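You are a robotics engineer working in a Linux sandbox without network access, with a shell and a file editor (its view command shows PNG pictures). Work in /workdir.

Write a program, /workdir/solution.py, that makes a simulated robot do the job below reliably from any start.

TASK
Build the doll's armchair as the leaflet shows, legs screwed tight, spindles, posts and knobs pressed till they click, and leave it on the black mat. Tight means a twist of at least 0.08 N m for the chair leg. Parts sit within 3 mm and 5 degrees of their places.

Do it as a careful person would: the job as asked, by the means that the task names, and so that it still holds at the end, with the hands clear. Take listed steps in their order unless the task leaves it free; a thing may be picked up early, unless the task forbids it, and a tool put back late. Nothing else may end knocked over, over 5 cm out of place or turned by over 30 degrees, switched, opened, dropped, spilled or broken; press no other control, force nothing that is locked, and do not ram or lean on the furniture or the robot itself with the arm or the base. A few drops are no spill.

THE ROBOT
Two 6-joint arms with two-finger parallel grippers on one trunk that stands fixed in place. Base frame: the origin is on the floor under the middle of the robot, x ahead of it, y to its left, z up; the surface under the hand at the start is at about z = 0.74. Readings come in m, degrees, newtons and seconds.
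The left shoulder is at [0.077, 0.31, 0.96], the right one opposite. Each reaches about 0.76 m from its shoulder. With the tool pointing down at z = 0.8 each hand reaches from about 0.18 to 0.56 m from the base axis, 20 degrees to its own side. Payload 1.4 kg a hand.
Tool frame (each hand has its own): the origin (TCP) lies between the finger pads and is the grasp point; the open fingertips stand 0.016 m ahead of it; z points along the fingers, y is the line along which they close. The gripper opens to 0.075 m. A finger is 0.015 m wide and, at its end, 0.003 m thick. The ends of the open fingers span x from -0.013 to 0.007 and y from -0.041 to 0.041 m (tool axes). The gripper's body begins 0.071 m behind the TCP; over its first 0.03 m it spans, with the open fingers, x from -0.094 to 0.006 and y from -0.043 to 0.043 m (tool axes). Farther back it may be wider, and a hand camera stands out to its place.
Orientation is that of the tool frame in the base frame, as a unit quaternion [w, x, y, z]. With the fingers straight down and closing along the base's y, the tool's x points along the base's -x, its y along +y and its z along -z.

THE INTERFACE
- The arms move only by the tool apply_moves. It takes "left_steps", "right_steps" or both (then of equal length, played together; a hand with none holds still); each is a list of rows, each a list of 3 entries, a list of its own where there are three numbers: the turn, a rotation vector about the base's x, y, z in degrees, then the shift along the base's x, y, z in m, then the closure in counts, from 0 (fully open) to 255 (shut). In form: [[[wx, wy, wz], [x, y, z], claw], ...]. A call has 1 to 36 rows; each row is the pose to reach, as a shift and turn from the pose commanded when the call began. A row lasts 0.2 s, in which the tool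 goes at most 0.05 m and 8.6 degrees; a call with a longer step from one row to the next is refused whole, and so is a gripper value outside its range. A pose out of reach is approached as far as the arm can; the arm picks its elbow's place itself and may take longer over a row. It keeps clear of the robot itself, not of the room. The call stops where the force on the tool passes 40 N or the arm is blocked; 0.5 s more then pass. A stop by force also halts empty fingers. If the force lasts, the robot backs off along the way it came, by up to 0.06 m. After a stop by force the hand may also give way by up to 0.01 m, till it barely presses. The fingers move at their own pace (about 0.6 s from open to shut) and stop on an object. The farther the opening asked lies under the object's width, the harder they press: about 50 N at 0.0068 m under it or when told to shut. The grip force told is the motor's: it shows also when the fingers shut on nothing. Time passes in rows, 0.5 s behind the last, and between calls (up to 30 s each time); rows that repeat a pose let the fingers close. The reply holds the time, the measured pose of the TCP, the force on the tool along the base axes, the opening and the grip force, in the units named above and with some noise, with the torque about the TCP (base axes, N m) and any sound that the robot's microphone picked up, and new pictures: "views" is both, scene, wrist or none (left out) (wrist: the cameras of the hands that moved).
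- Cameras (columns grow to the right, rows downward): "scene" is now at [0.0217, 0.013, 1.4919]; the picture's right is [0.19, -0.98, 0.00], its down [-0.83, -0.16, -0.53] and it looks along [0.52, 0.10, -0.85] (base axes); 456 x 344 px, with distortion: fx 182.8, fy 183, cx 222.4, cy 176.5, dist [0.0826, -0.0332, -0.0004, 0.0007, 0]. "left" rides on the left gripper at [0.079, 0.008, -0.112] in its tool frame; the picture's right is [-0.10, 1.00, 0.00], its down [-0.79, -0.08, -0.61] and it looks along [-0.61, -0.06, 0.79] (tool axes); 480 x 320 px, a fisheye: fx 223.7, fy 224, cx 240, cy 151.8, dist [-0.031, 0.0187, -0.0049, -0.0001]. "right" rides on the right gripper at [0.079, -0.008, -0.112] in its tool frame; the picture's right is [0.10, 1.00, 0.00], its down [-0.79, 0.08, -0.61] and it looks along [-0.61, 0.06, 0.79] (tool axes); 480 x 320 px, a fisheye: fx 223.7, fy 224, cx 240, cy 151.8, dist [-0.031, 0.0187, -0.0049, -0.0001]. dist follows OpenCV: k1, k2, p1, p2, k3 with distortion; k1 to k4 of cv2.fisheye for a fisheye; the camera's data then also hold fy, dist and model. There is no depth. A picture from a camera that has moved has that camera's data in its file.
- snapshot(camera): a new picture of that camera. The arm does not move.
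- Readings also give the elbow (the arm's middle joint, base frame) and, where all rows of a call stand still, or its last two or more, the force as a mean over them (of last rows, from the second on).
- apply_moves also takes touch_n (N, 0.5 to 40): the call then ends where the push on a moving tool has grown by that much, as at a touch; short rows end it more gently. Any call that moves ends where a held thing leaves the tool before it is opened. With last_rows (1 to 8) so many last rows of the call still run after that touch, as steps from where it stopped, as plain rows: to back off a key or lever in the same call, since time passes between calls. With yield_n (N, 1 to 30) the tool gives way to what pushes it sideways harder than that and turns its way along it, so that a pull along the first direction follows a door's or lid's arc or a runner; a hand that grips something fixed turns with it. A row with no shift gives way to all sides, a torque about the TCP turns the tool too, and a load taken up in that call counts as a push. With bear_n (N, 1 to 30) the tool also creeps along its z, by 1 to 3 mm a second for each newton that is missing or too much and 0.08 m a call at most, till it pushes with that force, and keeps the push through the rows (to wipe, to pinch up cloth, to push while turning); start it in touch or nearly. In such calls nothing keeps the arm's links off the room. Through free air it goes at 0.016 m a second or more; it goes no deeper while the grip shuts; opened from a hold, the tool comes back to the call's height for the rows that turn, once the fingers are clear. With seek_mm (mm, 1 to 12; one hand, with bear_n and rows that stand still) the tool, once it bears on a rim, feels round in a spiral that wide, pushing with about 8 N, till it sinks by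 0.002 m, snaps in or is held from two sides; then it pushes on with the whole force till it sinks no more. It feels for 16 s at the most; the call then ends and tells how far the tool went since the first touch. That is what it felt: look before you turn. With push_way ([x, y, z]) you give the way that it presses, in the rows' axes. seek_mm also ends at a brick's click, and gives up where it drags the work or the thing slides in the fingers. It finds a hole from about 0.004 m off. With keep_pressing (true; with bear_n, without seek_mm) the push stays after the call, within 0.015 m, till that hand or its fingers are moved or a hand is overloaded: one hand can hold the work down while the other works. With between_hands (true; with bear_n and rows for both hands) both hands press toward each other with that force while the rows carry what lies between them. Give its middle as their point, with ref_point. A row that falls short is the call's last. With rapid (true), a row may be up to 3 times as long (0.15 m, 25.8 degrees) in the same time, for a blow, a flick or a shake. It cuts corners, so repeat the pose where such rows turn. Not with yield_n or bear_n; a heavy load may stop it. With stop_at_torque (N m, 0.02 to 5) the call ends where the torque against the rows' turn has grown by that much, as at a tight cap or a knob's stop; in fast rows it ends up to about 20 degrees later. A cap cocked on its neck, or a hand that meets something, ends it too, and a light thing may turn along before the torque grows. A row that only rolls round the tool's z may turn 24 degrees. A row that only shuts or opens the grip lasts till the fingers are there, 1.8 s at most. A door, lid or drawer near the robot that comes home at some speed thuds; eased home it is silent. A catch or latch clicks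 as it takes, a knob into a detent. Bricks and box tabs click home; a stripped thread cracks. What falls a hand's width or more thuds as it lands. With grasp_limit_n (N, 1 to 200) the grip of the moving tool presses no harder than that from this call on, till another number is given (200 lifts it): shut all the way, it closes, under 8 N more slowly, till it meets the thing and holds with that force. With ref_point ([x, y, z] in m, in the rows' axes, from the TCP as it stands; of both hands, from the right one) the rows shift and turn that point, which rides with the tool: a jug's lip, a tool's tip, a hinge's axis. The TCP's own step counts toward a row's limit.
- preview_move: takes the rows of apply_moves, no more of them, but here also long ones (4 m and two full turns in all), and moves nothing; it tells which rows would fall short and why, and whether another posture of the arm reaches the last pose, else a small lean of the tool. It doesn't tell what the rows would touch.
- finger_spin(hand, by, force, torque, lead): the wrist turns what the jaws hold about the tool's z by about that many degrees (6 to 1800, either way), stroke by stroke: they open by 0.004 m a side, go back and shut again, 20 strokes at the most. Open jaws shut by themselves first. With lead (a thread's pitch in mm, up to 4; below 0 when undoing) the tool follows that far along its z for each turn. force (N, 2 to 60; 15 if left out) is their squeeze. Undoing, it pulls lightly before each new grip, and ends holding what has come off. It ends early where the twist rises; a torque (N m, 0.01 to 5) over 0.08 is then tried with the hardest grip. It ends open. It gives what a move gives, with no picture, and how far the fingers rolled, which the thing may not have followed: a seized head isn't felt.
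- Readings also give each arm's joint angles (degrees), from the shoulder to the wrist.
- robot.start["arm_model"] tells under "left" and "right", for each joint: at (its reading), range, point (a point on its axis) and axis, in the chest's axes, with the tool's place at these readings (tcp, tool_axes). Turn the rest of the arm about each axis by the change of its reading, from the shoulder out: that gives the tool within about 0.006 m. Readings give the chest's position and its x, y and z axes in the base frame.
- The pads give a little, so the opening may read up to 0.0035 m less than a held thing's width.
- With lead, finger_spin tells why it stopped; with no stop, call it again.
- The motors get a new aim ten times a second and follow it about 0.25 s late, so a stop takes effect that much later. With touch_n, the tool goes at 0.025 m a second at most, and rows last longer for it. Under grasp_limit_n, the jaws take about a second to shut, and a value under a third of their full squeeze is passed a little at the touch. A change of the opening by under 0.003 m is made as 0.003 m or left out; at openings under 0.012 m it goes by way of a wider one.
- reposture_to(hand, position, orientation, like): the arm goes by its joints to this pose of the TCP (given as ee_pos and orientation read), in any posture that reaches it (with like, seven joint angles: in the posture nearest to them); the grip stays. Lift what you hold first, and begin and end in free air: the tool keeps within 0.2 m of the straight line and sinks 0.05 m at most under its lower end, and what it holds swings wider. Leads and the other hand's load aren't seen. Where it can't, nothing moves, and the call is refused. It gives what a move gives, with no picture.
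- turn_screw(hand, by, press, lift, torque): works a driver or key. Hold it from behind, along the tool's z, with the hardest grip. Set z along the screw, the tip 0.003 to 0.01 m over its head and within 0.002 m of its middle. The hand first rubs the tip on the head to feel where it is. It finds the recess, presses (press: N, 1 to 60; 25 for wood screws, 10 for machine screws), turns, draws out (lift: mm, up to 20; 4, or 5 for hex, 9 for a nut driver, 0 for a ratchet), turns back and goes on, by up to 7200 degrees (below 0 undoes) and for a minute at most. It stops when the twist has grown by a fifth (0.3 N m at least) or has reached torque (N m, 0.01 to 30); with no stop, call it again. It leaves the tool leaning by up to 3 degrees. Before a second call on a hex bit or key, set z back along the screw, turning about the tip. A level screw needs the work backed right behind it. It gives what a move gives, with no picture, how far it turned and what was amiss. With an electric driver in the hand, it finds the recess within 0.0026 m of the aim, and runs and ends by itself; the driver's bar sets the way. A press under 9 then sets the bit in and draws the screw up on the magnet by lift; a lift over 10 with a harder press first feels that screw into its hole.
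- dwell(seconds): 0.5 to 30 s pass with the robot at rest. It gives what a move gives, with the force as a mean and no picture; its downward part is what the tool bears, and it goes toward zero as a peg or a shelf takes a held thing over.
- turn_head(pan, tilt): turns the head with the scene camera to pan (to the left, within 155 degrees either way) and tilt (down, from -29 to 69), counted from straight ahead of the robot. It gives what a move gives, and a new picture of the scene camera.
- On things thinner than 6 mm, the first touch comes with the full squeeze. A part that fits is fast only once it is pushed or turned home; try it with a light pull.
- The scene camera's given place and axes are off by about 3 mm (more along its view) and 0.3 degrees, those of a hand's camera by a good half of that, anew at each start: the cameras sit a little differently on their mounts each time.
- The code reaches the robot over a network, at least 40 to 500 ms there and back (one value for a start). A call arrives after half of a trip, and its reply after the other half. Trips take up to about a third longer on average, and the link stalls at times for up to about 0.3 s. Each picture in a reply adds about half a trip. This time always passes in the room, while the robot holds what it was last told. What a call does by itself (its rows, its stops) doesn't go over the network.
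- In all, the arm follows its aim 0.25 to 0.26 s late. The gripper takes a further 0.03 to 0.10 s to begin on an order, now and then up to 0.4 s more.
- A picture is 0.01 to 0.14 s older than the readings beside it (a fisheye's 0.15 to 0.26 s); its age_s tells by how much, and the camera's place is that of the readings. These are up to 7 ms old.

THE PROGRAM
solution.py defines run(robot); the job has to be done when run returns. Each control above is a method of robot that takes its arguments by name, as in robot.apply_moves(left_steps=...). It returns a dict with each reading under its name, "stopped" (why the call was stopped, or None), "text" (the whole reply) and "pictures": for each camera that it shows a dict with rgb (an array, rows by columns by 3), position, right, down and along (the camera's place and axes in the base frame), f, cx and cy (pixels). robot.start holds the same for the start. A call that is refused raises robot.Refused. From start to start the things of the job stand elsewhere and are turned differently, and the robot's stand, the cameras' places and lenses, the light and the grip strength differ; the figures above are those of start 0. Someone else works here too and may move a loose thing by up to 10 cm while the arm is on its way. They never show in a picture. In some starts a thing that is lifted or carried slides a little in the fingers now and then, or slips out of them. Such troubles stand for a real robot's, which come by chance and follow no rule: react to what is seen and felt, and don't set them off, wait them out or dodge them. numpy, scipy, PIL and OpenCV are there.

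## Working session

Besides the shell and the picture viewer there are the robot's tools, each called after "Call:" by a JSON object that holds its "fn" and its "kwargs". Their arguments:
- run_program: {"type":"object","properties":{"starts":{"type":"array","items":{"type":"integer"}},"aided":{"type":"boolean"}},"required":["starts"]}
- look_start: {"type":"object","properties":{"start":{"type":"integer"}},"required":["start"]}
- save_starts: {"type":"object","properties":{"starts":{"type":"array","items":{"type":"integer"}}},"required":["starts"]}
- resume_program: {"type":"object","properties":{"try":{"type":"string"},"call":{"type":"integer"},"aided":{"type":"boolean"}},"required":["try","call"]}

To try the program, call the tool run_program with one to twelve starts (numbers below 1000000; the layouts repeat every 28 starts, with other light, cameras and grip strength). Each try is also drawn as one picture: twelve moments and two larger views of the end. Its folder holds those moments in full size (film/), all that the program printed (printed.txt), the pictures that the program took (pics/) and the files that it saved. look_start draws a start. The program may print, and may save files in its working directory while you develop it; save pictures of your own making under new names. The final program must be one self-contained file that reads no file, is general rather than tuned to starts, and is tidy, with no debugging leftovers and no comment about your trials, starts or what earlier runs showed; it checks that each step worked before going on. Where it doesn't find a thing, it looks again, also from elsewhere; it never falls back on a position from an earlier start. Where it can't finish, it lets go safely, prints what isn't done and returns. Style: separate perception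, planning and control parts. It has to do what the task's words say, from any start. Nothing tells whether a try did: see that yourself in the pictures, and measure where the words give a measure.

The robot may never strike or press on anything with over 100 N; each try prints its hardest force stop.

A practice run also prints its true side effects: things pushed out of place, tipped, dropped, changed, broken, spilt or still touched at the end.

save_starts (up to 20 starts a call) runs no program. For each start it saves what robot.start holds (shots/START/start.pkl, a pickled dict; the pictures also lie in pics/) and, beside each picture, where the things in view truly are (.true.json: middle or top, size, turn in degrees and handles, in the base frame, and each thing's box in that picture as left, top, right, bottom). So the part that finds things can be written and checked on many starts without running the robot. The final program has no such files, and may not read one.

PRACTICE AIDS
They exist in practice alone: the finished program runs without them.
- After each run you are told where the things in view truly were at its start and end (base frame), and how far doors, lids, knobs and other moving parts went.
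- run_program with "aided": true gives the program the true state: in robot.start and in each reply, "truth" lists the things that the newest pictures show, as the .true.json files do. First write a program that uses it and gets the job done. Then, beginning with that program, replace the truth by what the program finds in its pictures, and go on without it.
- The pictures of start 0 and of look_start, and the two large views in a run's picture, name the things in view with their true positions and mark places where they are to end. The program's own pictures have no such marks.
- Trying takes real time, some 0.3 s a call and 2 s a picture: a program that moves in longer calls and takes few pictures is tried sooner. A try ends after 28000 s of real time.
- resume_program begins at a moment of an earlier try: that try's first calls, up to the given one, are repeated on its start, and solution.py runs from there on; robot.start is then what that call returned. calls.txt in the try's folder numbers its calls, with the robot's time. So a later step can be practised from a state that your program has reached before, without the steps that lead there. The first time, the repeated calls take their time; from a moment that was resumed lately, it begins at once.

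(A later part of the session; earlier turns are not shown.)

```bash
cd /workdir && cat src/d_world.py
```

```text
# ======================================================================================
# Perception: what the program believes about its hands, the workplace and the parts.
# ======================================================================================

BACKLASH = vec(0.13, 0.06, 0.06, 0.1, 0.1, 0.08)
USUAL_POSTURE = vec(0, 30, 90, 30, 0, 0)
STRETCHED = vec(0, 70, 20, 50, 0, 0)
FOUND = 0.45


def widen(doubt, more):
    return np.linalg.cholesky(doubt @ doubt.T + more @ more.T + 1e-14 * np.eye(6))


class Misreading:
    """A Kalman filter for how far a hand truly is from where its motors read it, as a twist in the tool's axes."""

    LOCAL = spread(tilt=0.25, yaw=0.25, xy=0.0012, z=0.0012)
    TOOL = spread(tilt=2.5, yaw=2.5, xy=0.002, z=0.002)
    BASE = spread(tilt=0.3, yaw=0.4, xy=0.003, z=0.002)
    RANGE = 25.0

    def __init__(self, linkage):
        self.linkage, self.last = linkage, USUAL_POSTURE
        self.mean = np.zeros(self.features(self.last).shape[1])
        self.covariance = np.eye(len(self.mean))

    def features(self, q):
        """How the twist depends on the unknowns, at some joint angles or at each of a stack."""
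        T, J, angle = self.linkage.tool(q), self.linkage.jacobian(q), np.radians(q)
        of_base, to_tool, of_tool = (np.tile(np.eye(6), q.shape[:-1] + (1, 1)) for _ in range(3))
        of_base[..., 3:, :3] = np.cross((origin(T) - self.linkage.foot)[..., None, :], np.eye(3))
        to_tool[..., :3, :3] = to_tool[..., 3:, 3:] = T[..., :3, :3].swapaxes(-1, -2)
        per_degree = np.radians(to_tool @ J)
        waves = [0.6 + 0 * q, 0.6 * np.sin(angle), 0.6 * np.cos(angle), 0.25 * np.sin(2 * angle), 0.25 * np.cos(2 * angle),
                 1.2 * J[..., 5, :]]
        return np.concatenate([of_tool @ self.LOCAL, of_tool @ self.TOOL, to_tool @ of_base @ self.BASE]
                              + [per_degree * wave[..., None, :] for wave in waves], -1)

    def _kept(self, q):
        """How much of each unknown carries over from the last posture to these joint angles."""
        kept = np.ones(q.shape[:-1] + self.mean.shape)
        kept[..., :6] = 0.97 * np.exp(-np.linalg.norm(q - self.last, axis=-1, keepdims=True) / self.RANGE)
        return kept

    def _moved_to(self, q):
        kept = self._kept(q)
        return kept * self.mean, np.outer(kept, kept) * self.covariance + np.diag(1 - kept ** 2)

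    def twist(self, q):
        return (self.features(q) @ (self._kept(q) * self.mean)[..., None])[..., 0]

    def doubt(self, q):
        H = self.features(q)
        return np.linalg.cholesky(H @ self._moved_to(q)[1] @ H.T)

    def learn(self, q, twist, doubt):
        """Take over what a picture made of the expected twist."""
        H, (mean, covariance) = self.features(q), self._moved_to(q)
        before = H @ covariance @ H.T
        gain = covariance @ H.T @ np.linalg.inv(before)
        self.mean = mean + gain @ (twist - H @ mean)
        self.covariance = covariance - gain @ (before - doubt @ doubt.T) @ gain.T
        self.last = q


class Hand(Frame):
    """An arm and its gripper. The frame is the true pose of the tool."""

    def __init__(self, side, reply):
        super().__init__(np.eye(4))
        self.side, self.linkage = side, Linkage(side)
        self.misreading = Misreading(self.linkage)
        self.held, self.q, self.shunned = None, None, []
        self.read(reply)
        mount = inverse(self.reading) @ View.reported(reply["pictures"][side])
        self.camera = Frame(mount, spread(0.2, 0.2, 0.0018, 0.0018), self)

    def read(self, reply):
        quaternion = np.roll(reply[self.side + "_orientation"], -1)
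        motors = self.linkage.joints(pose(reply[self.side + "_ee_pos"], Rotation.from_quat(quaternion).as_matrix()))
        self.q = motors if self.q is None else np.clip(self.q, motors - BACKLASH, motors + BACKLASH)
        self.reading = self.linkage.tool(self.q)
        self.width = reply[self.side + "_gripper_width"]
        self.force = vec(reply.get(self.side + "_mean force", reply[self.side + "_wrist_force"]))
        self.torque = vec(reply[self.side + "_ft_torque"])
        self.local, self.doubt = self.reading @ self.error_at(self.q), self.misreading.doubt(self.q)
        self.things = self.body(self, self.q, self.width)

    def body(self, tool, q, width):
        """The fingers, the housing, the camera's case and the links, for a tool frame and its joint angles."""
        frames = self.linkage.links(q)
        things = [Thing("finger", shapes, shift(y=sign * width / 2), parent=tool) for sign, shapes in FINGERS.items()]
        things += [Thing("housing", HOUSING, np.eye(4), parent=tool), Thing("camera", CAMERA, np.eye(4), parent=tool)]
        return things + [Thing("link", shapes, frames[joint] @ place) for joint, place, shapes in LINKS]

    def body_at(self, T, width):
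        return self.body(Frame(T), self.rough_joints(T), width)

    def sees(self, point):
        sight = carry(inverse(self.camera.T), point)
        return length(sight) < 0.35 and angle_between(sight, vec(0, 0, 1)) < 45

    def learn(self):
        self.misreading.learn(self.q, twist_of(inverse(self.reading) @ self.local), self.doubt)

    def error_at(self, q):
        return pose_of(self.misreading.twist(q))

    def rough_joints(self, T):
        """About what the joints read when the tool is truly at this pose, or at each of a stack."""
        return self.linkage.joints(T @ inverse(self.error_at(USUAL_POSTURE)))

    def joints_for(self, T):
        q = self.rough_joints(T)
        for _ in range(2):
            q = self.linkage.joints(T @ inverse(self.error_at(np.where(np.isnan(q), STRETCHED, q))))
        return q


class Part(Thing):
    """A part of the kit. Its state is unseen, racked, loose, held or mounted.

    It is done once it is fast in its place. It is elusive if it has just been missed although it was there.
    """

    def __init__(self, name, local=None, parent=None, state="unseen"):
        super().__init__(name, SHAPES[name], np.eye(4) if local is None else local, np.zeros((6, 6)), parent)
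        self.state = state
        self.turned, self.pressed, self.done, self.elusive, self.taken_from, self.grip = 0.0, 0, False, False, None, None

    @property
    def middle(self):
        return carry(self.T, self.shapes[0].centre)

    @property
    def lengthwise(self):
        return np.eye(3)[np.ptp(self.shapes[0].probes[:, :3], axis=0).argmax()]

    @property
    def pins(self):
        """The points at which the part meets the chair, in its own axes."""
        return vec([shape.centre for shape in self.shapes if isinstance(shape, Hole) and shape.normal[2] < 0] or [(0, 0, 0)])

    def doubt_on_bench(self, **sizes):
        return seen_from(pose(-self.middle) @ self.T, spread(**sizes))

    def drift(self):
        """How the part may have moved unseen since the last picture."""
        if self.state == "held":
            turned = 4.0 if self.name == "knob" else 1.0 if self.name == "seat" else 0.35
            return seen_from(self.local, np.diag(np.r_[np.radians([turned, max(turned, 1.0), turned]), 0.0008, 0.0002, 0.0008]))
        if self.state == "loose":
            return self.doubt_on_bench(tilt=0.1, yaw=1.0, xy=0.0015, z=0.0002)
        return spread(tilt=0.4, xy=0.0004, z=0.0002)


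class World:
    def __init__(self, reply):
        self.hands = [Hand(side, reply) for side in ("left", "right")]
        self.station = Frame(shift(z=TABLE))
        self.head = None
        self.mat, self.bench, self.border = (Thing(name, shapes, np.eye(4), parent=self.station) for name, shapes in
                                             (("mat", MAT), ("bench", BENCH), ("border", BENCH_BORDER)))
        self.leaflet = Thing("leaflet", LEAFLET, shift(0.17), parent=self.station)
        self.pedestal = Thing("pedestal", PEDESTAL, np.eye(4))
        self.racks, self.parts = [], [Part(name) for name in ("seat", "arm", "arm", "crest", "knob", "knob")]
        self.chair = self.parts[0]
        for middle, (depth, width, height), foot, pitch, rods in RACKS:
            rack = Thing("rack", [Board(oblong(depth, width), 0, height, "rack")], shift(*millimetres(middle)), parent=self.station)
            self.racks.append(rack)
            self.parts += [Part(name, pose(millimetres(0, pitch * (i - (len(rods) - 1) / 2), foot)), rack, "racked")
                           for i, name in enumerate(rods)]

    def other(self, hand):
        return self.hands[hand is self.hands[0]]

    def assembly(self, part):
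        """A part and all that is mounted on it."""
        return [other for other in self.parts if part in other.lineage()]

    def balls(self, part):
        """Balls that stand for a part and all that is mounted on it, in its own axes."""
        return np.vstack([carry_probes(inverse(part.T) @ other.T, other.probes) for other in self.assembly(part)])

    def hand_for(self, name):
        """The hand on the side where the spare parts of a kind are."""
        sides = [part.position[1] for part in self.parts if part.name == name and part.state in ("racked", "loose")]
        return self.hands[bool(sum(sides) < 0)]

    def occupant(self, seating):
        """The part that is in a place on the chair, home or not; None if there is none."""
        for part in self.parts:
            if part.name == seating.name and part.state in ("held", "mounted"):
                offset = carry(inverse(self.chair.T @ seating.pose), part.position)
                if length(offset[:2]) < 0.012 and offset[2] < seating.mouths[0] - 0.003:
                    return part
        return None

    def surroundings(self):
        fixtures = [self.mat, self.bench, self.border, self.leaflet, self.pedestal] + self.racks
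        return fixtures + [part for part in self.parts if part.state != "unseen"]

    def foreseen(self):
        """The world as it may be near the end: the racks are empty, and the chair stands anywhere on the mat."""
        later, chair = copy.copy(self), Part("seat", self.station.T, state="loose")
        chair.shapes = CHAIR_ROOM
        later.parts = [chair] + [part for part in self.parts[1:] if part.state == "loose"]
        return later

    def scene(self, view):
        """All that may show in a view."""
        return self.surroundings() + view.bodies

    def view(self, name, picture):
        """A view. That of a hand's camera holds only until a hand is moved; that of the scene camera keeps."""
        if name == "scene":
            view = View(picture, np.eye(4), parent=self.head)
            view.bodies = [thing for hand in self.hands for thing in hand.body(Frame(hand.T), hand.q, hand.width)]
        else:
            view = View(picture, np.eye(4), parent=self.hands[name == "right"].camera)
            view.bodies = [thing for hand in self.hands for thing in hand.things if (thing.name, hand.side) != ("camera", name)]
        return view

    def match(self, views, hands, subjects):
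        """Fit hands and parts to views. The workplace and the racked rods are the landmarks."""
        matched = [self.mat, self.bench] + self.racks + [part for part in self.parts if part.state == "racked"]
        matched += [part for part in self.parts if part not in matched and any(s in part.lineage() for s in subjects)]
        return fit(hands + subjects, [(view, matched, self.scene(view)) for view in views])

    def track(self, pictures, subjects=(), least=FOUND):
        """Bring the hands and these parts up to date with new pictures. Gives the parts that are not about where they were."""
        views, subjects = [self.view(name, picture) for name, picture in pictures.items()], list(subjects)
        hands = [hand for hand in self.hands if any(hand in frame.lineage() for frame in views + subjects)]
        priors = [(frame, frame.local, frame.doubt) for frame in hands + subjects]
        missing = []
        for boldness in (1, 6, 0):
            for frame, local, doubt in priors:
                frame.local = local
                frame.doubt = doubt if frame in hands else widen(doubt, frame.drift() * (boldness if frame in missing else 1))
            sought = [part for part in subjects if boldness or part not in missing]
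            outlines = self.match(views, hands, sought)
            if boldness:
                missing = [part for part in sought if share_found(outlines, self.assembly(part)) < least / (1 + part.elusive)]
            if not missing:
                break
        for hand in hands:
            hand.learn()
        return missing

    def calibrate(self, hand, picture):
        """Find how a camera sits on its hand, from the fingers in its picture."""
        view = self.view(hand.side, picture)
        tips = [Thing("finger", finger.shapes[:2], finger.local, parent=hand) for finger in hand.things[:2]]
        return fit([hand.camera], [(view, tips, self.scene(view))])

    def survey(self, picture):
        """Find the workplace and the leaflet in a picture of the scene camera. Tells whether that worked."""
        self.head = Frame(View.reported(picture), spread(0.3, 0.3, 0.003, 0.005))
        view = self.view("scene", picture)
        self.station.local, self.station.doubt = pose(find_mat(view)), spread(yaw=2, xy=0.008)
        landmarks = [self.mat, self.bench] + self.racks + [part for part in self.parts if part.state == "racked"]
        found = fit([self.head, self.station], [(view, landmarks, self.scene(view))], 4)[0].support()[0] > 0.5
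        tried = []
        for y, yaw in itertools.product((-0.08, 0, 0.08), (-9, 9)):
            self.leaflet.local, self.leaflet.doubt = shift(0.215, y) @ turn(z=yaw), spread(yaw=5, xy=0.03)
            outline = fit([self.leaflet], [(view, [self.leaflet], self.scene(view))], 4)[0]
            tried.append((np.prod(outline.support()), self.leaflet.local))
        self.leaflet.local = max(tried, key=lambda trial: trial[0])[1]
        return found

    def evidence(self, view, part, name=None):
        """Where a view shows the material of a part, or that of the parts of some name on it."""
        scene = [thing for thing in self.scene(view) if thing not in self.assembly(part)]
        return Evidence(view, scene, SHAPES[name or part.name][0], TABLE + 0.01)

    def is_gone(self, part, view):
        """Whether a view shows bare bench where a loose part is believed to lie."""
        return self.evidence(view, part).likeness(part.shapes[0], part.T[None])[0] < -0.3

    def on_bench(self, points, margin=0.0):
        local = carry(inverse(self.station.T), points)[..., :2]
        return ((local > BENCH_SPAN[0] + margin) & (local < BENCH_SPAN[1] - margin)).all(-1)

    def bench_spots(self):
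        """Points all over the bench in front of the leaflet at which a small part may lie."""
        spots = carry(self.station.T, [(x, y, 0.01) for x in np.arange(-0.21, 0.3, 0.015) for y in np.arange(-0.465, 0.47, 0.015)])
        free = np.min([thing.clearance(spots) for thing in self.surroundings()], axis=0) > 0.007
        behind, beside, _ = carry(inverse(self.leaflet.T), spots).T
        return spots[free & ((behind < 0) | (np.abs(beside) > 0.22))]

    def floor_at(self, point):
        return MAT_TOP if np.abs(carry(inverse(self.station.T), point)[:2]).max() < MAT_SIDE / 2 else TABLE

    def stands_on_mat(self):
        feet = carry(inverse(self.station.T) @ self.chair.T, millimetres([(x, y, -118) for x, y in STUDS]))
        return self.chair.T[2, 2] > 0.99 and np.abs(feet[:, :2]).max() < MAT_SIDE / 2 - 0.005

    def guesses(self, part, evidence, near=None, within=1.0):
        """The likeliest ways for a part to lie where a view shows its material."""
        shape, found = part.shapes[0], []
        others = self.racks + [other for other in self.parts if other.state != "unseen" and other is not part]
        for rank, rest in enumerate(RESTS[part.name]):
            spots = evidence.view.on_level(evidence.pixels, TABLE + carry(rest, shape.centre)[2])
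            spots = spots[self.on_bench(spots) & (near is None or np.linalg.norm((spots - near)[:, :2], axis=1) < within)]
            pitch = max(0.003, shape.radius / 18)
            spots = spots[np.unique(np.round(spots / pitch), axis=0, return_index=True)[1]]
            spots = spots[np.min([other.clearance(spots) for other in others], axis=0) > 0.005]
            yaws = turns(2, np.arange(0, 180, 7.5 if shape.radius > 0.02 else 45))
            for some in np.array_split(spots, 1 + len(spots) // 100) if len(spots) else []:
                poses = (np.array([shift(x, y, self.floor_at((x, y, 0))) for x, y, _ in some])[:, None] @ yaws @ rest).reshape(-1, 4, 4)
                scores = evidence.likeness(shape, poses) - 0.02 * rank - 0.1 * ~self.on_bench(origin(poses), 0.025)
                found += [(scores[i], poses[i]) for i in np.argsort(-scores)[:2]]
        return sorted(found, key=lambda guess: -guess[0])

    def candidates(self, part, view, near=None, within=1.0):
        """Poses at distinct places where a view seems to show a part, the likeliest first."""
        found, middle = [], part.shapes[0].centre
        for score, T in self.guesses(part, self.evidence(view, part), near, within):
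            if score > 0.3 and all(length(carry(T, middle) - carry(other, middle)) > 0.018 for other in found):
                found.append(T)
        return found

    def identify(self, part, view, guesses):
        """Try the ways in which a part may lie about some guessed poses, and keep the one that suits the view best.

        Gives the share of its outline that is found then.
        """
        shape, tried = part.shapes[0], []
        sizes = np.ptp(shape.probes[:, :3], axis=0)
        step, doubt = (180, 4) if sizes.max() > 2 * np.median(sizes) else (30, 10)
        part.state = "loose"
        for guess, (rank, rest) in itertools.product(guesses, enumerate(RESTS[part.name])):
            middle, along = carry(guess, shape.centre), heading(rest[:3, :3] @ part.lengthwise)
            for yaw in heading(guess[:3, :3] @ part.lengthwise) + np.arange(0, 360, 360 if upright_turning(part, rest) else step):
                stand = Frame(shift(*middle[:2], self.floor_at(middle)) @ turn(z=yaw), spread(yaw=doubt, xy=0.005))
                stand.doubt[3, 3] *= 2.5 if step == 180 else 1
                part.parent, part.local = stand, turn(z=-along) @ rest
                share, count = fit([stand], [(view, [part], self.scene(view))], 4)[0].support()
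                tried.append(((share - 0.5 - 0.03 * (rank > 0)) * count, share * count / (count + 2), part.T))
        _, share, part.local = max(tried, key=lambda trial: trial[0])
        part.parent = None
        part.doubt = part.drift()
        return share

    def choose_pose(self, part, pictures, guesses, doubt):
        """Try guesses at a part's pose in its parent's axes, and keep the one that suits the pictures best. Gives the share found."""
        views, tried = [self.view(name, picture) for name, picture in pictures.items()], []
        for part.local in guesses:
            part.doubt = seen_from(part.local, doubt)
            tried.append((share_found(self.match(views, [], [part]), [part]), part.local))
        share, part.local = max(tried, key=lambda trial: trial[0])
        part.doubt = part.drift()
        return share

    def chair_rests(self):
        """The ways in which the chair can lie; it has more of them once it has its legs."""
        count, sides = len(self.assembly(self.chair)), [turn(x=180 - SIDE_ANGLE) @ turn(z=yaw) for yaw in (0, 90)]
        attitudes = [turn(x=180)] * (count <= 5) + [np.eye(4)] * (count >= 5) + sides * (count == 5)
        return [resting(self.balls(self.chair), SHAPES["seat"][0].centre, T) for T in attitudes]

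    def chair_guesses(self, views):
        """Distinct poses in which the chair would best cover what some views show of its woods."""
        seat, found = SHAPES["seat"][0], []
        legs = [carry(part.local, part.probes[:, :3]) for part in self.assembly(self.chair) if part.name == "leg"]
        rim = halo(seat)[np.abs(halo(seat)[:, 2] - seat.centre[2]) < 0.008]
        woods = [(self.evidence(view, self.chair), self.evidence(view, self.chair, "leg")) for view in views]
        for rest in self.chair_rests():
            spots = np.vstack([dark.view.on_level(dark.pixels, MAT_TOP + carry(rest, seat.centre)[2]) for dark, _ in woods])
            spots = np.unique(np.round(spots[self.on_bench(spots, 0.05), :2] / 0.01), axis=0) * 0.01
            places = np.array([shift(x, y, MAT_TOP) for x, y in spots]).reshape(-1, 4, 4)
            for yaw in range(0, 360, 10) if len(places) else []:
                poses = places @ turn(z=yaw) @ rest
                scores = sum(dark.filling(0.9 * seat.probes[:, :3], poses) - 0.5 * dark.filling(rim, poses)
                             + (light.filling(np.vstack(legs), poses) if legs else 0) for dark, light in woods)
                found.append((scores.max(), poses[scores.argmax()]))
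        guesses = []
        for _, T in sorted(found, key=lambda guess: -guess[0]):
            if all(gap(T, other)[0] > 0.02 or gap(T, other)[1] > 15 for other in guesses) and len(guesses) < 12:
                guesses += [T, T @ turn(z=180)]
        return guesses

    def locate_chair(self, views):
        """Search some views for the chair. Tells whether it was found; if not, the old belief stays."""
        chair, parts = self.chair, self.assembly(self.chair)
        tried = [(0.0, chair.local)]
        for chair.local in [chair.local] + self.chair_guesses(views):
            chair.doubt = chair.doubt_on_bench(tilt=1.5 * (abs(chair.T[2, 2]) < 0.9) + 0.2, yaw=5, xy=0.007, z=0.0015)
            outlines = fit([chair], [(view, parts, self.scene(view)) for view in views], 4)
            tried.append(((share_found(outlines, parts) - FOUND) * sum(len(outline.points) for outline in outlines), chair.local))
        merit, chair.local = max(tried, key=lambda trial: trial[0])
        chair.doubt = 2 * chair.drift()
        return merit > 0


def upright_turning(part, T):
    return isinstance(part.shapes[0], Turning) and abs(T[2, 2]) > 0.9
```

```bash
cd /workdir && cat src/h1_skills.py src/h3_fitting.py
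```

```text
# ======================================================================================
# Control: looking, travelling, taking hold and setting down.
# ======================================================================================

EMPTY_WIDTH = 0.003
SURE = 0.5


class Lost(Stuck):
    """A part is not where it should be."""

    def __init__(self, part):
        super().__init__(f"the {part.name} is not where it should be")
        self.part = part


def parking(hand):
    return tool_pose((0.22, 0.47 * hand.linkage.sign, 1.03), 30 * hand.linkage.sign, 30)


class Skills:
    def __init__(self, rig):
        self.rig, self.world, self.chair = rig, rig.world, rig.world.chair

    def look(self, cameras, *parts, least=FOUND):
        for part in self.world.track(self.rig.pictures(*cameras), parts, least):
            raise Lost(part)

    def eyes(self, hand, point):
        """A hand's camera, and the other's if that sees the point."""
        return [eye.side for eye in self.world.hands if eye is hand or eye.sees(point)]

    @staticmethod
    def check(hand, stopped):
        if hand.held and hand.width < EMPTY_WIDTH:
            raise Lost(hand.held)
        if stopped:
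            raise Stuck(f"the {hand.side} hand was stopped: {stopped}")

    def glide(self, hand, *poses, step=0.008, free=True):
        self.check(hand, self.rig.glide(hand, *poses, step=step, free=free))

    def travel(self, hand, T):
        """Take a hand to a pose by a free way. If there is none, the other hand is parked first."""
        other = self.world.other(hand)
        try:
            self.check(hand, self.rig.travel(hand, T))
        except NoWay:
            if other.held:
                raise
            self.check(other, self.rig.travel(other, parking(other)))
            self.check(hand, self.rig.travel(hand, T))

    def park(self, hand):
        if gap(hand.T, parking(hand))[0] > 0.03:
            self.travel(hand, parking(hand))

    def make_way(self, hand, tools):
        """Park the other hand if it is near where this one is to go."""
        other = self.world.other(hand)
        space = Space(self.world, other)
        space.obstacles, space.floor = [thing for T in tools for thing in hand.body_at(T, FULL_OPENING)], []
        if space.clearance(other.q[None])[0] < 0.02:
            self.park(other)

    def post_watcher(self, hand, point, tools):
        """Bring the other hand's camera to where it sees a point from across this hand's line of sight, if there is such a place."""
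        other = self.world.other(hand)
        bodies = [thing for T in tools for thing in hand.body_at(T, hand.width + 2 * RELEASE_GAP)]
        T = viewpoint(self.world, other, point, bodies + hand.things, across=point - hand.camera.position, part=hand.held)
        if T is not None:
            with contextlib.suppress(NoWay):
                self.travel(other, T)

    def take(self, hand, grip, part, gap=FINGER_GAP):
        """Bring the open fingers round a part, correcting the way by what the hand's camera sees, and shut them."""
        def tool(distance):
            return part.T @ grip.pose @ shift(z=-distance)

        self.make_way(hand, stations(tool(0), LIFT))
        if hand.width > grip.width + 2 * gap + 0.004:
            self.rig.set_opening(hand, grip.width + 2 * gap)
        self.travel(hand, tool(BACK_OFF))
        self.rig.set_opening(hand, grip.width + 2 * gap)
        self.look([hand.side], part)
        self.glide(hand, tool(0.6 * BACK_OFF))
        self.look([hand.side], part, least=SURE if part.state == "loose" else FOUND)
        if gap < FINGER_GAP:
            self.rig.settle(hand, tool(0.6 * BACK_OFF), within=0.001, tries=3)
        self.glide(hand, tool(0.6 * BACK_OFF), tool(0))
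        self.rig.settle(hand, tool(0), within=0.0015, slack=0.0015, tries=3)
        self.rig.set_opening(hand, 0.0)
        self.check_grip(hand, grip, part)
        part.taken_from, part.grip = part.T, grip
        part.attach(hand)
        part.local = shift(y=-carry(part.local, origin(grip.pose))[1]) @ part.local
        part.state, hand.held = "held", part
        part.doubt = 2 * part.drift() if grip.square else part.doubt_on_bench(tilt=3, yaw=15, xy=0.004, z=0.001)

    @staticmethod
    def check_grip(hand, grip, part):
        if not (-0.005 if grip.square else -0.55 * grip.width) < hand.width - grip.width < 0.003 + 0.003 * (not grip.square):
            raise Lost(part)

    def take_as_planned(self, part, move):
        part.local = part.local @ inverse(part.T) @ move.source.pose
        self.take(move.hand, move.grip, part, move.source.gap)

    def pick_up(self, part, move):
        self.take_as_planned(part, move)
        self.glide(move.hand, shift(z=LIFT) @ move.hand.T, free=False)

    def release(self, part, gap, parent=None):
        """Open the fingers. The part stays where it is: on the bench, or on the chair."""
        hand = part.parent
        part.attach(parent)
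        part.state, hand.held = "mounted" if parent else "loose", None
        part.doubt = 2 * part.drift()
        self.rig.set_opening(hand, hand.width + 2 * gap + 0.002)

    def withdraw(self, hand):
        T = Space(self.world, hand).withdrawal(hand.T)
        if T is not None:
            self.glide(hand, T, free=False)

    def leave(self, part, place, gap=FINGER_GAP):
        """Let go of a part that has landed, and take it to lie as it does at a place close by."""
        self.release(part, gap)
        part.local = shift(*(part.middle - carry(place, part.shapes[0].centre))[:2]) @ place

    def put_down(self, part, place):
        hand = part.parent
        self.make_way(hand, stations(place @ inverse(part.local), LIFT))
        self.travel(hand, shift(z=LIFT) @ place @ inverse(part.local))
        self.world.track(self.rig.pictures(hand.side), [part] * part.grip.square)
        self.rig.settle(hand, shift(z=LIFT) @ place @ inverse(part.local), within=0.002, tries=3)
        self.glide(hand, shift(z=0.005) @ place @ inverse(part.local))
        self.glide(hand, shift(z=-0.001) @ place @ inverse(part.local), step=0.004, free=False)
        self.leave(part, place)
        self.withdraw(hand)


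# ======================================================================================
# Control: fitting parts, screwing legs and turning the chair over.
# ======================================================================================

DOWN = vec(0, 0, -1)
STROKE_OPENING = 0.040
THREAD_PITCH = 0.001
THREAD_LENGTH = 0.003
SURELY_FREE = 1020
CHAIR_WEIGHT = 3.3
CLICKING = ("spindle", "tall post", "short post", "knob")
PUSHES = (4, 8, 12, 16, 20, 24, 28, 32, 36, 40, 44)
HARDEST_PUSH = 33


class Fitter(Skills):
    def tool_for(self, part, home, height):
        """The pose of the tool with which a held part is so high above its home, which is given in the chair's axes."""
        return self.chair.T @ home @ shift(z=height) @ inverse(part.local)

    def height_of(self, part, home):
        return carry(inverse(self.chair.T @ home) @ part.T, part.pins)[:, 2].max()

    def home_of(self, part, seating):
        """The pose of a part when it is home. It keeps the way that it faces as far as its symmetry allows."""
        facing, step = heading((inverse(self.chair.T @ seating.pose) @ part.T)[:3, 0]), SYMMETRY[part.name]
        return seating.pose @ turn(z=step * round(facing / step) if step else facing)

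    def watch(self, part):
        """Bring a held part and the chair up to date."""
        self.look(self.eyes(part.parent, part.position), part, self.chair)

    def present(self, part, move, seating):
        """Hold a part just above the place where it meets the chair, in sight of the other hand's camera."""
        hand, home, mouth = move.hand, inverse(self.chair.T) @ move.target.pose, seating.mouths[0]
        tools = [self.tool_for(part, home, height) for height in (mouth + 0.02, mouth / 2, 0)]
        self.make_way(hand, tools)
        self.travel(hand, tools[0])
        self.post_watcher(hand, origin(move.target.pose @ shift(z=seating.mouths[:2].mean())), tools)
        part.doubt = widen(part.doubt, 3 * part.drift())
        self.watch(part)
        if leeway(hand.joints_for(np.array([self.tool_for(part, home, height) for height in (mouth, 0)]))).min() < 1:
            raise Stuck(f"the {part.name} cannot be fitted in this grip")
        self.rig.clicked, part.pressed = False, 0
        self.glide(hand, self.tool_for(part, home, mouth + 0.02), self.tool_for(part, home, mouth + 0.005))

    def scrub(self, part, home, mouth):
        """Rub a part round in a widening spiral on the rim that it has landed on, pressing lightly."""
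        hand, twist = part.parent, 1.2 * (len(part.pins) > 1)
        spiral = [turn(z=angle) @ shift(0.0006 + angle / 600000) @ turn(z=twist * math.sin(angle / 130) - angle)
                  for angle in range(0, 1081, 45)]
        self.rig.exert(hand, 2.5 * DOWN, part.position, later=True)
        self.glide(hand, *[self.tool_for(part, home @ offset, mouth - 0.002) for offset in spiral],
                   self.tool_for(part, home, mouth - 0.005), step=0.002, free=False)
        self.rig.exert(hand, later=True)

    def engage(self, part, home, mouth):
        """Lower a part past a height at which it may catch. If it lands on the rim, scrub; if that fails, lift it and aim anew."""
        hand = part.parent
        for _ in range(5):
            if self.height_of(part, home) > mouth + 0.008:
                self.glide(hand, self.tool_for(part, home, mouth + 0.005), step=0.006, free=False)
            self.watch(part)
            if self.height_of(part, home) > mouth:
                self.rig.settle(hand, self.tool_for(part, home, mouth + 0.003), carry(part.local, part.pins), within=0.0007, tries=4)
            self.glide(hand, self.tool_for(part, home, mouth - 0.007), step=0.003, free=False)
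            if self.height_of(part, home) > mouth - 0.003:
                self.scrub(part, home, mouth)
            if self.height_of(part, home) < mouth - 0.003:
                return
            self.glide(hand, self.tool_for(part, home, mouth + 0.004), step=0.004, free=False)
            part.doubt = widen(part.doubt, 2 * part.drift())
        raise Stuck(f"the {part.name} does not find its place")

    def press(self, part, home):
        """Push harder and harder, until the part has clicked or, if it is one that does not click, is down."""
        hand, clicks, stopped = part.parent, part.name in CLICKING, None
        pushes = PUSHES if clicks else PUSHES[:2]
        self.make_way(hand, [self.rig.aim_for(hand, force * DOWN, part.middle) for force in pushes[1:8:3]])
        for force in pushes:
            if stopped or length(hand.force) > HARDEST_PUSH or (self.rig.clicked if clicks else self.height_of(part, home) < 0.0007):
                break
            stopped = self.rig.exert(hand, force * DOWN, part.middle, rows=6 if force < 10 else 12)
        part.pressed += length(hand.force) > 0.8 * HARDEST_PUSH
        self.check(hand, self.rig.exert(hand, rows=6))
        part.done = clicks and self.rig.clicked

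    def insert(self, part, seating):
        """Take a held part down to its home from wherever it is on the way there, and let go of it."""
        hand, home = part.parent, self.home_of(part, seating)
        for mouth in seating.mouths:
            if self.height_of(part, home) > mouth - 0.003:
                self.engage(part, home, mouth)
        self.glide(hand, self.tool_for(part, home, 0.001 if part.name == "leg" else -0.001), step=0.004, free=False)
        if part.name != "leg":
            self.press(part, home)
        if part.name in CLICKING and not part.done:
            part.doubt = widen(part.doubt, 3 * part.drift())
            self.watch(part)
            if self.height_of(part, home) > seating.mouths[0] - 0.003:
                raise Stuck(f"the {part.name} is not in its hole")
        self.release(part, FINGER_GAP if part.name == "leg" else RELEASE_GAP, self.chair)
        part.local = home
        self.withdraw(hand)
        if part.name != "leg" and not part.done:
            self.verify(part, home, hand)

    def verify(self, part, home, hand):
        """Make sure by sight that a part is home which has not clicked: it has no click, or it has twice taken the hardest push."""
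        part.doubt = spread(tilt=2, yaw=1, xy=0.0007, z=0.003)
        self.look(self.eyes(hand, part.position), part, self.chair)
        distance, angle = gap(part.local, home)
        if part.name in CLICKING and part.pressed < 2 or distance > 0.002 or angle > 3:
            raise Stuck(f"the {part.name} is not home")
        part.local, part.done = home, True

    def screw(self, leg, seating):
        """Turn a leg stroke by stroke, until it is so tight that it drags the seat round while it is pressed down."""
        def follow_thread():
            leg.local = seating.pose @ shift(z=max(THREAD_LENGTH - THREAD_PITCH * leg.turned / 360, 0))

        def tools(*angles):
            follow_thread()
            return [pose(leg.position, facing) @ turn(z=first - angle) @ grip.pose for angle in angles]

        def arc(start, end, free=False):
            self.glide(hand, *tools(*np.linspace(start, end, int(abs(end - start) / 10) + 2)[1:]), step=0.022, free=free)

        def drags_seat(angle):
            """Go on with a stroke in small steps. Gives the angle reached, and whether the seat has come along."""
            self.look([hand.side], self.chair)
            before = heading(self.chair.T[:3, 0])
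            while angle < span - 6:
                step = min(12, span - angle)
                arc(angle, angle + step)
                angle, leg.turned = angle + step, leg.turned + step
                self.chair.local = turn_about(leg.position, DOWN * step / 3) @ self.chair.local
                self.chair.doubt = widen(self.chair.doubt, seen_from(inverse(leg.local), spread(yaw=5)))
                self.look([hand.side], self.chair)
                if wrap(before - heading(self.chair.T[:3, 0])) > 4:
                    return angle, True
            return angle, False

        follow_thread()
        (hand, grip, first, span), facing = plan_strokes(self.world, leg), leg.T[:3, :3]
        self.make_way(hand, tools(*np.linspace(0, span, 5)))
        self.rig.set_opening(hand, STROKE_OPENING, later=True)
        entry = Space(self.world, hand, STROKE_OPENING).withdrawal(*tools(span / 2))
        if entry is None:
            raise Stuck("no way to a leg")
        entry = inverse(*tools(span / 2)) @ entry
        self.travel(hand, tools(span / 2)[0] @ entry)
        self.look([hand.side], leg, self.chair)
        self.glide(hand, tools(span / 2)[0] @ entry, *tools(*np.linspace(span / 2, 0, 10)), step=0.014)
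        while leg.turned < 2 * SURELY_FREE:
            self.look([hand.side], self.chair)
            self.rig.settle(hand, *tools(0), within=0.0012, tries=3)
            angle = min(span, max(SURELY_FREE - leg.turned, 0))
            leg.turned += angle
            self.rig.set_opening(hand, 0.0, later=True)
            self.rig.exert(hand, DOWN * (2 if angle == span else 5), leg.position, later=True)
            arc(0, angle)
            self.check_grip(hand, grip, leg)
            if angle < span:
                angle, leg.done = drags_seat(angle)
            self.rig.exert(hand, later=True)
            self.rig.set_opening(hand, STROKE_OPENING, later=not leg.done)
            if leg.done:
                return self.withdraw(hand)
            arc(angle, 0, free=True)
        raise Stuck("a leg does not get tight")

    def tumble(self, turnover, landing):
        """Take the chair, carry it along a path with its weight borne, and land it."""
        hand, grip, path = turnover.hand, turnover.grip, turnover.path

        def bear(*poses, step=0.012):
            tools = np.array(poses) @ inverse(self.chair.local)
            if leeway(hand.rough_joints(tools)).min() < 1:
                tools = np.array(poses) @ grip.pose
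            self.glide(hand, *tools, step=step, free=False)

        self.make_way(hand, path[::3] @ grip.pose)
        self.take(hand, grip, self.chair)
        self.rig.exert(hand, -CHAIR_WEIGHT * DOWN, carry(self.chair.T, CHAIR_MIDDLE), rows=4, later=True)
        for poses in ([shift(z=HOVER) @ self.chair.T], path[1:5], path[5:9], [*path[9:-1], shift(z=HOVER) @ landing]):
            bear(*poses)
            self.chair.doubt = widen(self.chair.doubt, 2 * self.chair.drift())
            self.world.track(self.rig.pictures(hand.side, "scene"), [self.chair])
        bear(shift(z=-0.002) @ landing, step=0.004)
        self.rig.exert(hand, rows=3)

    def lay_down(self, turnover):
        """Lay the chair on its side. It lands first right under the leg that is held, so that nothing twists that leg loose."""
        hand, end = turnover.hand, turnover.path[-1]
        held, axis = origin(end @ turnover.grip.pose), end[:3, 2]
        self.tumble(turnover, turn_about(held, 1.5 * axis * np.sign(np.cross(axis, origin(end) - held)[2])) @ end)
        self.leave(self.chair, end)
        self.withdraw(hand)
        self.chair.doubt = self.chair.doubt_on_bench(tilt=2, yaw=3, xy=0.004, z=0.001)
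        self.look([hand.side, "scene"], self.chair)

    def stand_up(self, turnover):
        """Stand the chair on two feet, and let it down on the others with the lower finger."""
        hand, end, side = turnover.hand, turnover.path[-1], lying_side(self.chair)
        self.tumble(turnover, end)
        self.leave(self.chair, end, (FORK_OPENING - turnover.grip.width) / 2)
        self.chair.local, way = lowering(self.chair.T, hand.T, side, turnover.tipped)
        if turnover.tipped:
            self.glide(hand, *way, step=0.006, free=False)
        self.chair.doubt = self.chair.doubt_on_bench(tilt=0.3, yaw=3, xy=0.005, z=0.001)
        self.withdraw(hand)
        self.look([hand.side, "scene"], self.chair)
```

```bash
cd /workdir && cat src/i_job.py src/g_control.py
```

```text
# ======================================================================================
# The job.
# ======================================================================================

ATTEMPTS = 6


class Job:
    def __init__(self, rig):
        self.rig, self.world, self.chair = rig, rig.world, rig.world.chair
        self.finder, self.fitter = Finder(rig), Fitter(rig)

    def persist(self, step, *arguments):
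        """Do a step. After any trouble, sort things out and go on with it."""
        trouble = None
        for hand in self.world.hands:
            hand.shunned = []
        for part in self.world.parts:
            part.elusive = False
        for _ in range(ATTEMPTS):
            try:
                if trouble:
                    self.recover(trouble)
                return step(*arguments)
            except (Stuck, np.linalg.LinAlgError) as error:
                print("Trouble:", error)
                trouble = error
        raise Stuck(str(trouble))

    def recover(self, trouble):
        """Get the empty hands clear, and find again what has gone astray."""
        lost = [trouble.part] if isinstance(trouble, Lost) else []
        for hand in self.world.hands:
            hand.shunned.append(hand.q)
            self.rig.exert(hand)
            if hand.held is self.chair or hand.held and hand.width < EMPTY_WIDTH:
                lost.append(hand.held)
                self.let_go(hand)
            elif not hand.held and self.rig.servos[hand].claw == claw_for(0):
                self.rig.set_opening(hand, max(hand.width + 2 * FINGER_GAP, 0.03))
        places = {part: part.middle for part in lost}
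        if self.chair in lost:
            self.finder.spot_chair()
        for hand in self.world.hands:
            if not hand.held and Space(self.world, hand).clearance(hand.q[None])[0] < ROUTE_MARGIN:
                self.fitter.withdraw(hand)
        for part, place in places.items():
            self.finder.find_again(part)
            part.elusive = length(part.middle - place) < 0.004

    def let_go(self, hand):
        """Open a hand where what it holds cannot fall: on the chair, on the mat, or where it was taken from."""
        part = hand.held
        if any(part is self.world.occupant(seating) for seating in LEG_SEATINGS + sum(UPPER_SEATINGS, [])):
            self.fitter.release(part, RELEASE_GAP, self.chair)
        elif hand.width < EMPTY_WIDTH:
            self.fitter.release(part, 2 * FINGER_GAP)
        elif part is self.chair:
            landed = hovering(self.world, pose(rotation=part.T[:3, :3]), carry(part.T, CHAIR_MIDDLE))
            with contextlib.suppress(Stuck):
                self.fitter.glide(hand, landed @ inverse(part.local), step=0.004, free=False)
            self.fitter.release(part, 2 * FINGER_GAP)
        else:
            self.fitter.put_down(part, part.taken_from)

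    def site(self, seating):
        return Site(self.chair.T @ seating.pose, seating.mouths[0] + 0.02, RELEASE_GAP)

    def choose(self, name):
        """The part of a kind to take next."""
        spares = [part for part in self.world.parts if part.name == name and part.state != "mounted"]
        return min(spares, key=lambda part: (("held", "loose", "racked", "unseen").index(part.state),
                                             abs(part.position[1] - self.chair.position[1])))

    def set_down(self, part, place):
        self.fitter.put_down(part, place)
        self.finder.find_again(part)

    def bring(self, part, seating):
        """Get a part into a hand that can fit it, by way of the bench if that needs a new grip."""
        if part.state == "unseen":
            self.finder.find(part)
        for _ in range(8):
            move = plan_carry(self.world, part, self.site(seating))
            if part.state != "held":
                self.fitter.pick_up(part, move)
            elif move.last:
                return move
            else:
                self.set_down(part, move.target.pose)
        raise Stuck(f"no good grip on the {part.name}")

    def mount(self, seating):
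        """Fit a part to a place on the chair. If one is on its way there already, go on with that."""
        part = self.world.occupant(seating)
        if part is None:
            part = self.choose(seating.name)
            self.fitter.present(part, self.bring(part, seating), seating)
        elif part.state == "mounted" and part.name != "leg" and not part.done:
            self.fitter.take_as_planned(part, plan_carry(self.world, part, self.site(seating)))
        if part.state == "held":
            self.fitter.insert(part, seating)
        if part.name == "leg" and not part.done:
            self.fitter.screw(part, seating)

    def open_places(self, seatings):
        return [seating for seating in seatings if not getattr(self.world.occupant(seating), "done", False)]

    def mount_all(self, seatings):
        """Fill some places of one kind, working towards the side that the parts come from."""
        while places := self.open_places(seatings):
            foot = self.world.hand_for(places[0].name).linkage.foot
            self.persist(self.mount, max(places, key=lambda seating: length(origin(self.chair.T @ seating.pose) - foot)))

    def clear_ground(self):
        """Move the loose parts that the chair would hem in."""
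        for part in sorted(self.world.parts[1:], key=lambda part: part.state != "held"):
            if part.state == "loose" and (move := plan_clearing(self.world, part)):
                self.fitter.pick_up(part, move)
            if part.state == "held":
                move = plan_clearing(self.world, part)
                self.set_down(part, move.target.pose if move else part.taken_from)

    def turn_upright(self):
        for _ in range(4):
            if self.chair.T[2, 2] > 0.9:
                return
            goals = stances(self.world)
            if self.chair.T[2, 2] < -0.9:
                self.fitter.lay_down(plan_laying(self.world, goals))
            elif turnover := plan_standing(self.world, landings(self.world, goals, lying_side(self.chair)), 900):
                self.fitter.stand_up(turnover)
            else:
                break
        raise Stuck("the chair cannot be stood up")

    def get_ready(self):
        self.finder.survey()
        self.persist(self.finder.find_again, self.chair)
        self.try_to(self.finder.find_loose_parts)

    def try_to(self, step, *arguments):
        """Do a step that only makes the later ones easier."""
        try:
            self.persist(step, *arguments)
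        except Stuck:
            self.clear_away()

    def assemble(self):
        self.try_to(self.clear_ground)
        self.mount_all(LEG_SEATINGS)
        self.try_to(self.finder.find_loose_parts, True)
        self.try_to(self.clear_ground)
        self.persist(self.turn_upright)
        for seatings in UPPER_SEATINGS:
            self.mount_all(seatings)
        self.clear_away()
        self.persist(self.fitter.look, ["scene"], self.chair)

    def clear_away(self):
        """Let go of everything and park the hands."""
        for hand in self.world.hands:
            with contextlib.suppress(Stuck):
                self.rig.exert(hand)
                if hand.held:
                    self.let_go(hand)
            with contextlib.suppress(Stuck):
                if self.rig.servos[hand].claw == claw_for(0) and not hand.held:
                    self.rig.set_opening(hand, hand.width + 2 * FINGER_GAP)
                if Space(self.world, hand).clearance(hand.q[None])[0] < ROUTE_MARGIN:
                    self.fitter.withdraw(hand)
                self.fitter.park(hand)

    def left_undone(self):
        undone = [f"{len(places)} x {places[0].name}" for seatings in [LEG_SEATINGS] + UPPER_SEATINGS
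                  if (places := self.open_places(seatings))]
        return undone + ["standing the chair on the mat"] * (not self.world.stands_on_mat())


def run(robot):
    job = Job(Rig(robot, World(robot.start)))
    try:
        job.get_ready()
        job.assemble()
    except Stuck as trouble:
        print("Giving up:", trouble)
    finally:
        job.clear_away()
    undone = job.left_undone()
    print("Not done: " + ", ".join(undone) if undone else "The chair is built and stands on the mat.")


# ======================================================================================
# Control: driving soft joints with friction to true poses.
# ======================================================================================

STIFFNESS = np.radians(vec(80, 80, 80, 10, 10, 10))
FRICTION = vec(0.35, 0.55, 0.75, 0.65, 0.6, 0.55)
FULL_OPENING = 0.075


def claw_for(width):
    return int(np.interp(width, (0, 0.019, 0.0461, FULL_OPENING), (255, 190, 100, 0)))


def wind_up(linkage, q, force, point):
    """How many degrees the joints must be aimed past their place to exert a force at a point given in the tool's axes."""
    lever = linkage.tool(q)[:3, :3] @ point
    return linkage.jacobian(q).T @ np.r_[np.cross(lever, force), force] / STIFFNESS


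class Servo:
    """Keeps track of what one arm was told, and aims its joints past their places by what friction takes."""

    def __init__(self, hand):
        self.hand, self.claw, self.trail = hand, 0, []
        self.bias, self.friction = np.zeros(6), FRICTION.copy()
        self.forget()

    def load(self, q):
        """The wind-up for the force that the hand is to exert."""
        return np.zeros(6) if self.push is None else wind_up(self.hand.linkage, q, *self.push)

    def aims(self, path):
        """Joint aims for a path of joint vectors."""
        q, lag, out = self.hand.q, self.aim - self.hand.q - self.load(self.hand.q), []
        for step in path:
            lag = np.clip(lag + 5 * (step - q), self.bias - self.friction, self.bias + self.friction)
            out.append(step + lag + self.load(step))
            q = step
        return out

    def correction(self, goal, joints):
        """An aim that brings the chosen joints to the goal and leaves the others stuck."""
        q = self.hand.q
        way = np.sign(goal - q) * joints
        lag = self.aim - q - self.load(q) - self.bias
        lag = np.where(way == 0, lag, way * np.maximum(way * lag, 0.8 * self.friction))
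        return q + (goal - q) * joints + lag + self.bias + self.load(q)

    def learn(self, way):
        """After a free move: how far the joints that moved this way stayed behind their aims."""
        lag = self.aim - self.hand.q - self.load(self.hand.q)
        miss = (lag - self.bias - way * self.friction) * np.abs(way)
        if not self.sure:
            self.aim = self.sent = self.aim - miss
            self.sure = bool(np.abs(way).sum() >= 4)
        elif np.abs(miss).max() < 2:
            self.bias += 0.15 * miss
            self.friction = np.clip(self.friction + 0.08 * miss * way, 0.5 * FRICTION, 2 * FRICTION)

    def forget(self, reached=None):
        """The robot changed the aim by itself: to where the arm is, or to the last of so many rows that were in reach."""
        self.aim = self.sent = self.hand.q + self.bias if reached is None or self.push is None else self.trail[reached]
        self.queue, self.push, self.sure = [], None, False

    def enqueue(self, aims):
        self.queue += [(np.clip(aim, JOINT_LIMITS[:, 0] + 0.5, JOINT_LIMITS[:, 1] - 0.5), self.claw) for aim in aims]
        self.aim = self.queue[-1][0]

    def rows(self):
        """Rows for as much of the queue as one call takes."""
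        base = last = self.hand.linkage.tool(self.sent)
        rows, self.trail = [], [self.sent]
        while self.queue and len(rows) < 36:
            aim, claw = self.queue[0]
            T = self.hand.linkage.tool(aim)
            rotvec = rotvec_of(T[:3, :3] @ base[:3, :3].T)
            if length(rotvec) > 150:
                break
            if gap(last, T)[0] > 0.048 or length(rotvec - (rows[-1][0] if rows else 0)) > 8.4:
                self.queue.insert(0, ((self.sent + aim) / 2, claw))
                continue
            rows.append([rotvec.tolist(), (origin(T) - origin(base)).tolist(), claw])
            self.sent, last = self.queue.pop(0)[0], T
            self.trail.append(self.sent)
        return rows


def paced(hand, corners, step):
    """Joint vectors along straight ways through the corners, about step metres or a row's turn apart, easing in and out."""
    corners = np.vstack([hand.q, *corners])
    tools = hand.linkage.tool(corners)
    spans = np.maximum(np.linalg.norm(np.radians(np.diff(corners, axis=0)) * JOINT_LEVERS, axis=1) / step,
                       [gap(*pair)[1] / 7.3 + 1e-6 for pair in zip(tools, tools[1:])])
    marks = np.r_[0, np.cumsum(spans)]
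    count = math.ceil(marks[-1]) + 2
    lengths = np.minimum(1, np.minimum(np.arange(count) + 1, count - np.arange(count)) / 3)
    along = np.cumsum(lengths) / lengths.sum() * marks[-1]
    return list(np.stack([np.interp(along, marks, column) for column in corners.T], 1))


class Rig:
    """The robot's controls, in terms of true poses."""

    def __init__(self, robot, world):
        self.robot, self.world = robot, world
        self.servos = {hand: Servo(hand) for hand in world.hands}
        self.clicked = False

    def call(self, control, **arguments):
        try:
            reply = getattr(self.robot, control)(**arguments)
        except self.robot.Refused as refusal:
            for servo in self.servos.values():
                servo.forget()
            raise Stuck(f"{control} was refused: {refusal}") from refusal
        if "left_ee_pos" in reply:
            for hand in self.world.hands:
                hand.read(reply)
        self.clicked |= "click" in reply["text"] or "snap" in reply["text"].replace("snapshot", "")
        return reply

    def play(self, hand, aims, later=False):
        """Send joint aims, now or along with the next ones. Tells why the robot stopped, if it did."""
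        servo = self.servos[hand]
        servo.enqueue(aims)
        while servo.queue and not later:
            reply = self.call("apply_moves", **{hand.side + "_steps": servo.rows()})
            if reply["stopped"]:
                servo.forget()
                return reply["stopped"]
            if short := re.search(r"out of reach.*?row (\d+).*", reply["text"]):
                servo.forget(int(short[1]) - 1)
                return short[0]
        return None

    def sweep(self, hand, corners, step, free=True):
        path, servo = paced(hand, corners, step), self.servos[hand]
        stopped = self.play(hand, servo.aims(path))
        if free and not stopped:
            last = path[-1] - path[max(len(path) - 4, 0)]
            servo.learn(np.sign(last) * (np.abs(last) > 0.5))
        return stopped

    def glide(self, hand, *poses, step=0.012, free=True):
        """Move the tool on straight lines through these poses."""
        corners, last = [], hand.T
        for T in poses:
            distance, angle = gap(last, T)
            count = int(max(distance / 0.015, angle / 5)) + 1
            corners += [blend(last, T, (i + 1) / count) for i in range(count)]
            last = T
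        corners = hand.joints_for(np.array(corners))
        free_play = leeway(corners)
        if free_play[-1] < -3 or (free_play < -3).sum() > 2:
            raise Stuck(f"a straight move is out of the {hand.side} hand's reach")
        return self.sweep(hand, np.clip(corners[free_play >= -3], *JOINT_LIMITS.T), step, free)

    def travel(self, hand, T, step=0.04):
        """Take the tool to a pose by a free way."""
        goal = hand.joints_for(T)
        if leeway(goal) < 0:
            raise Stuck(f"a pose is out of the {hand.side} hand's reach")
        stopped = self.sweep(hand, Space(self.world, hand).route(goal), step)
        miss = length(np.radians(goal - hand.q) * JOINT_LEVERS)
        if stopped or miss < 0.012:
            return stopped
        if miss > 0.025:
            self.servos[hand].forget()
        return self.sweep(hand, [goal], step)

    def settle(self, hand, T, points=((0, 0, 0.01),), within=0.0006, slack=0.002, tries=5):
        """Nudge the joints until points of the tool are level with where this pose has them, and about as high."""
        servo = self.servos[hand]
        for _ in range(tries):
            miss = carry(T, points) - carry(hand.T, points)
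            if np.abs(miss[:, :2]).max() < within and np.abs(miss[:, 2]).max() < slack and gap(T, hand.T)[1] < 1.0:
                return True
            goal = hand.joints_for(T)
            if leeway(goal) < 0:
                return False
            joints = np.abs(np.radians(goal - hand.q)) * JOINT_LEVERS > within / 3
            if self.play(hand, [servo.correction(goal, joints)] * 2):
                return False
        return False

    def exert(self, hand, force=None, point=None, rows=2, later=False):
        """Wind the joints up so that the hand exerts a force at a point that rides with it; with no force, relax."""
        servo = self.servos[hand]
        relaxed = servo.aim - servo.load(hand.q)
        if force is None:
            relaxed = np.clip(relaxed, hand.q + servo.bias - servo.friction, hand.q + servo.bias + servo.friction)
        servo.push = None if force is None else (vec(force), carry(inverse(hand.T), point))
        return self.play(hand, list(np.linspace(servo.aim, relaxed + servo.load(hand.q), rows + 1)[1:]), later)

    @staticmethod
    def aim_for(hand, force, point):
        """The pose at which a hand is aimed while it exerts a force at a point."""
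        return hand.linkage.tool(hand.q + wind_up(hand.linkage, hand.q, force, carry(inverse(hand.T), point))) @ hand.error_at(hand.q)

    def set_opening(self, hand, width, later=False):
        servo = self.servos[hand]
        servo.claw = claw_for(width)
        return self.play(hand, [servo.aim] * 2, later)

    def pictures(self, *cameras):
        return {name: self.call("snapshot", camera=name)["pictures"][name] for name in cameras}
```

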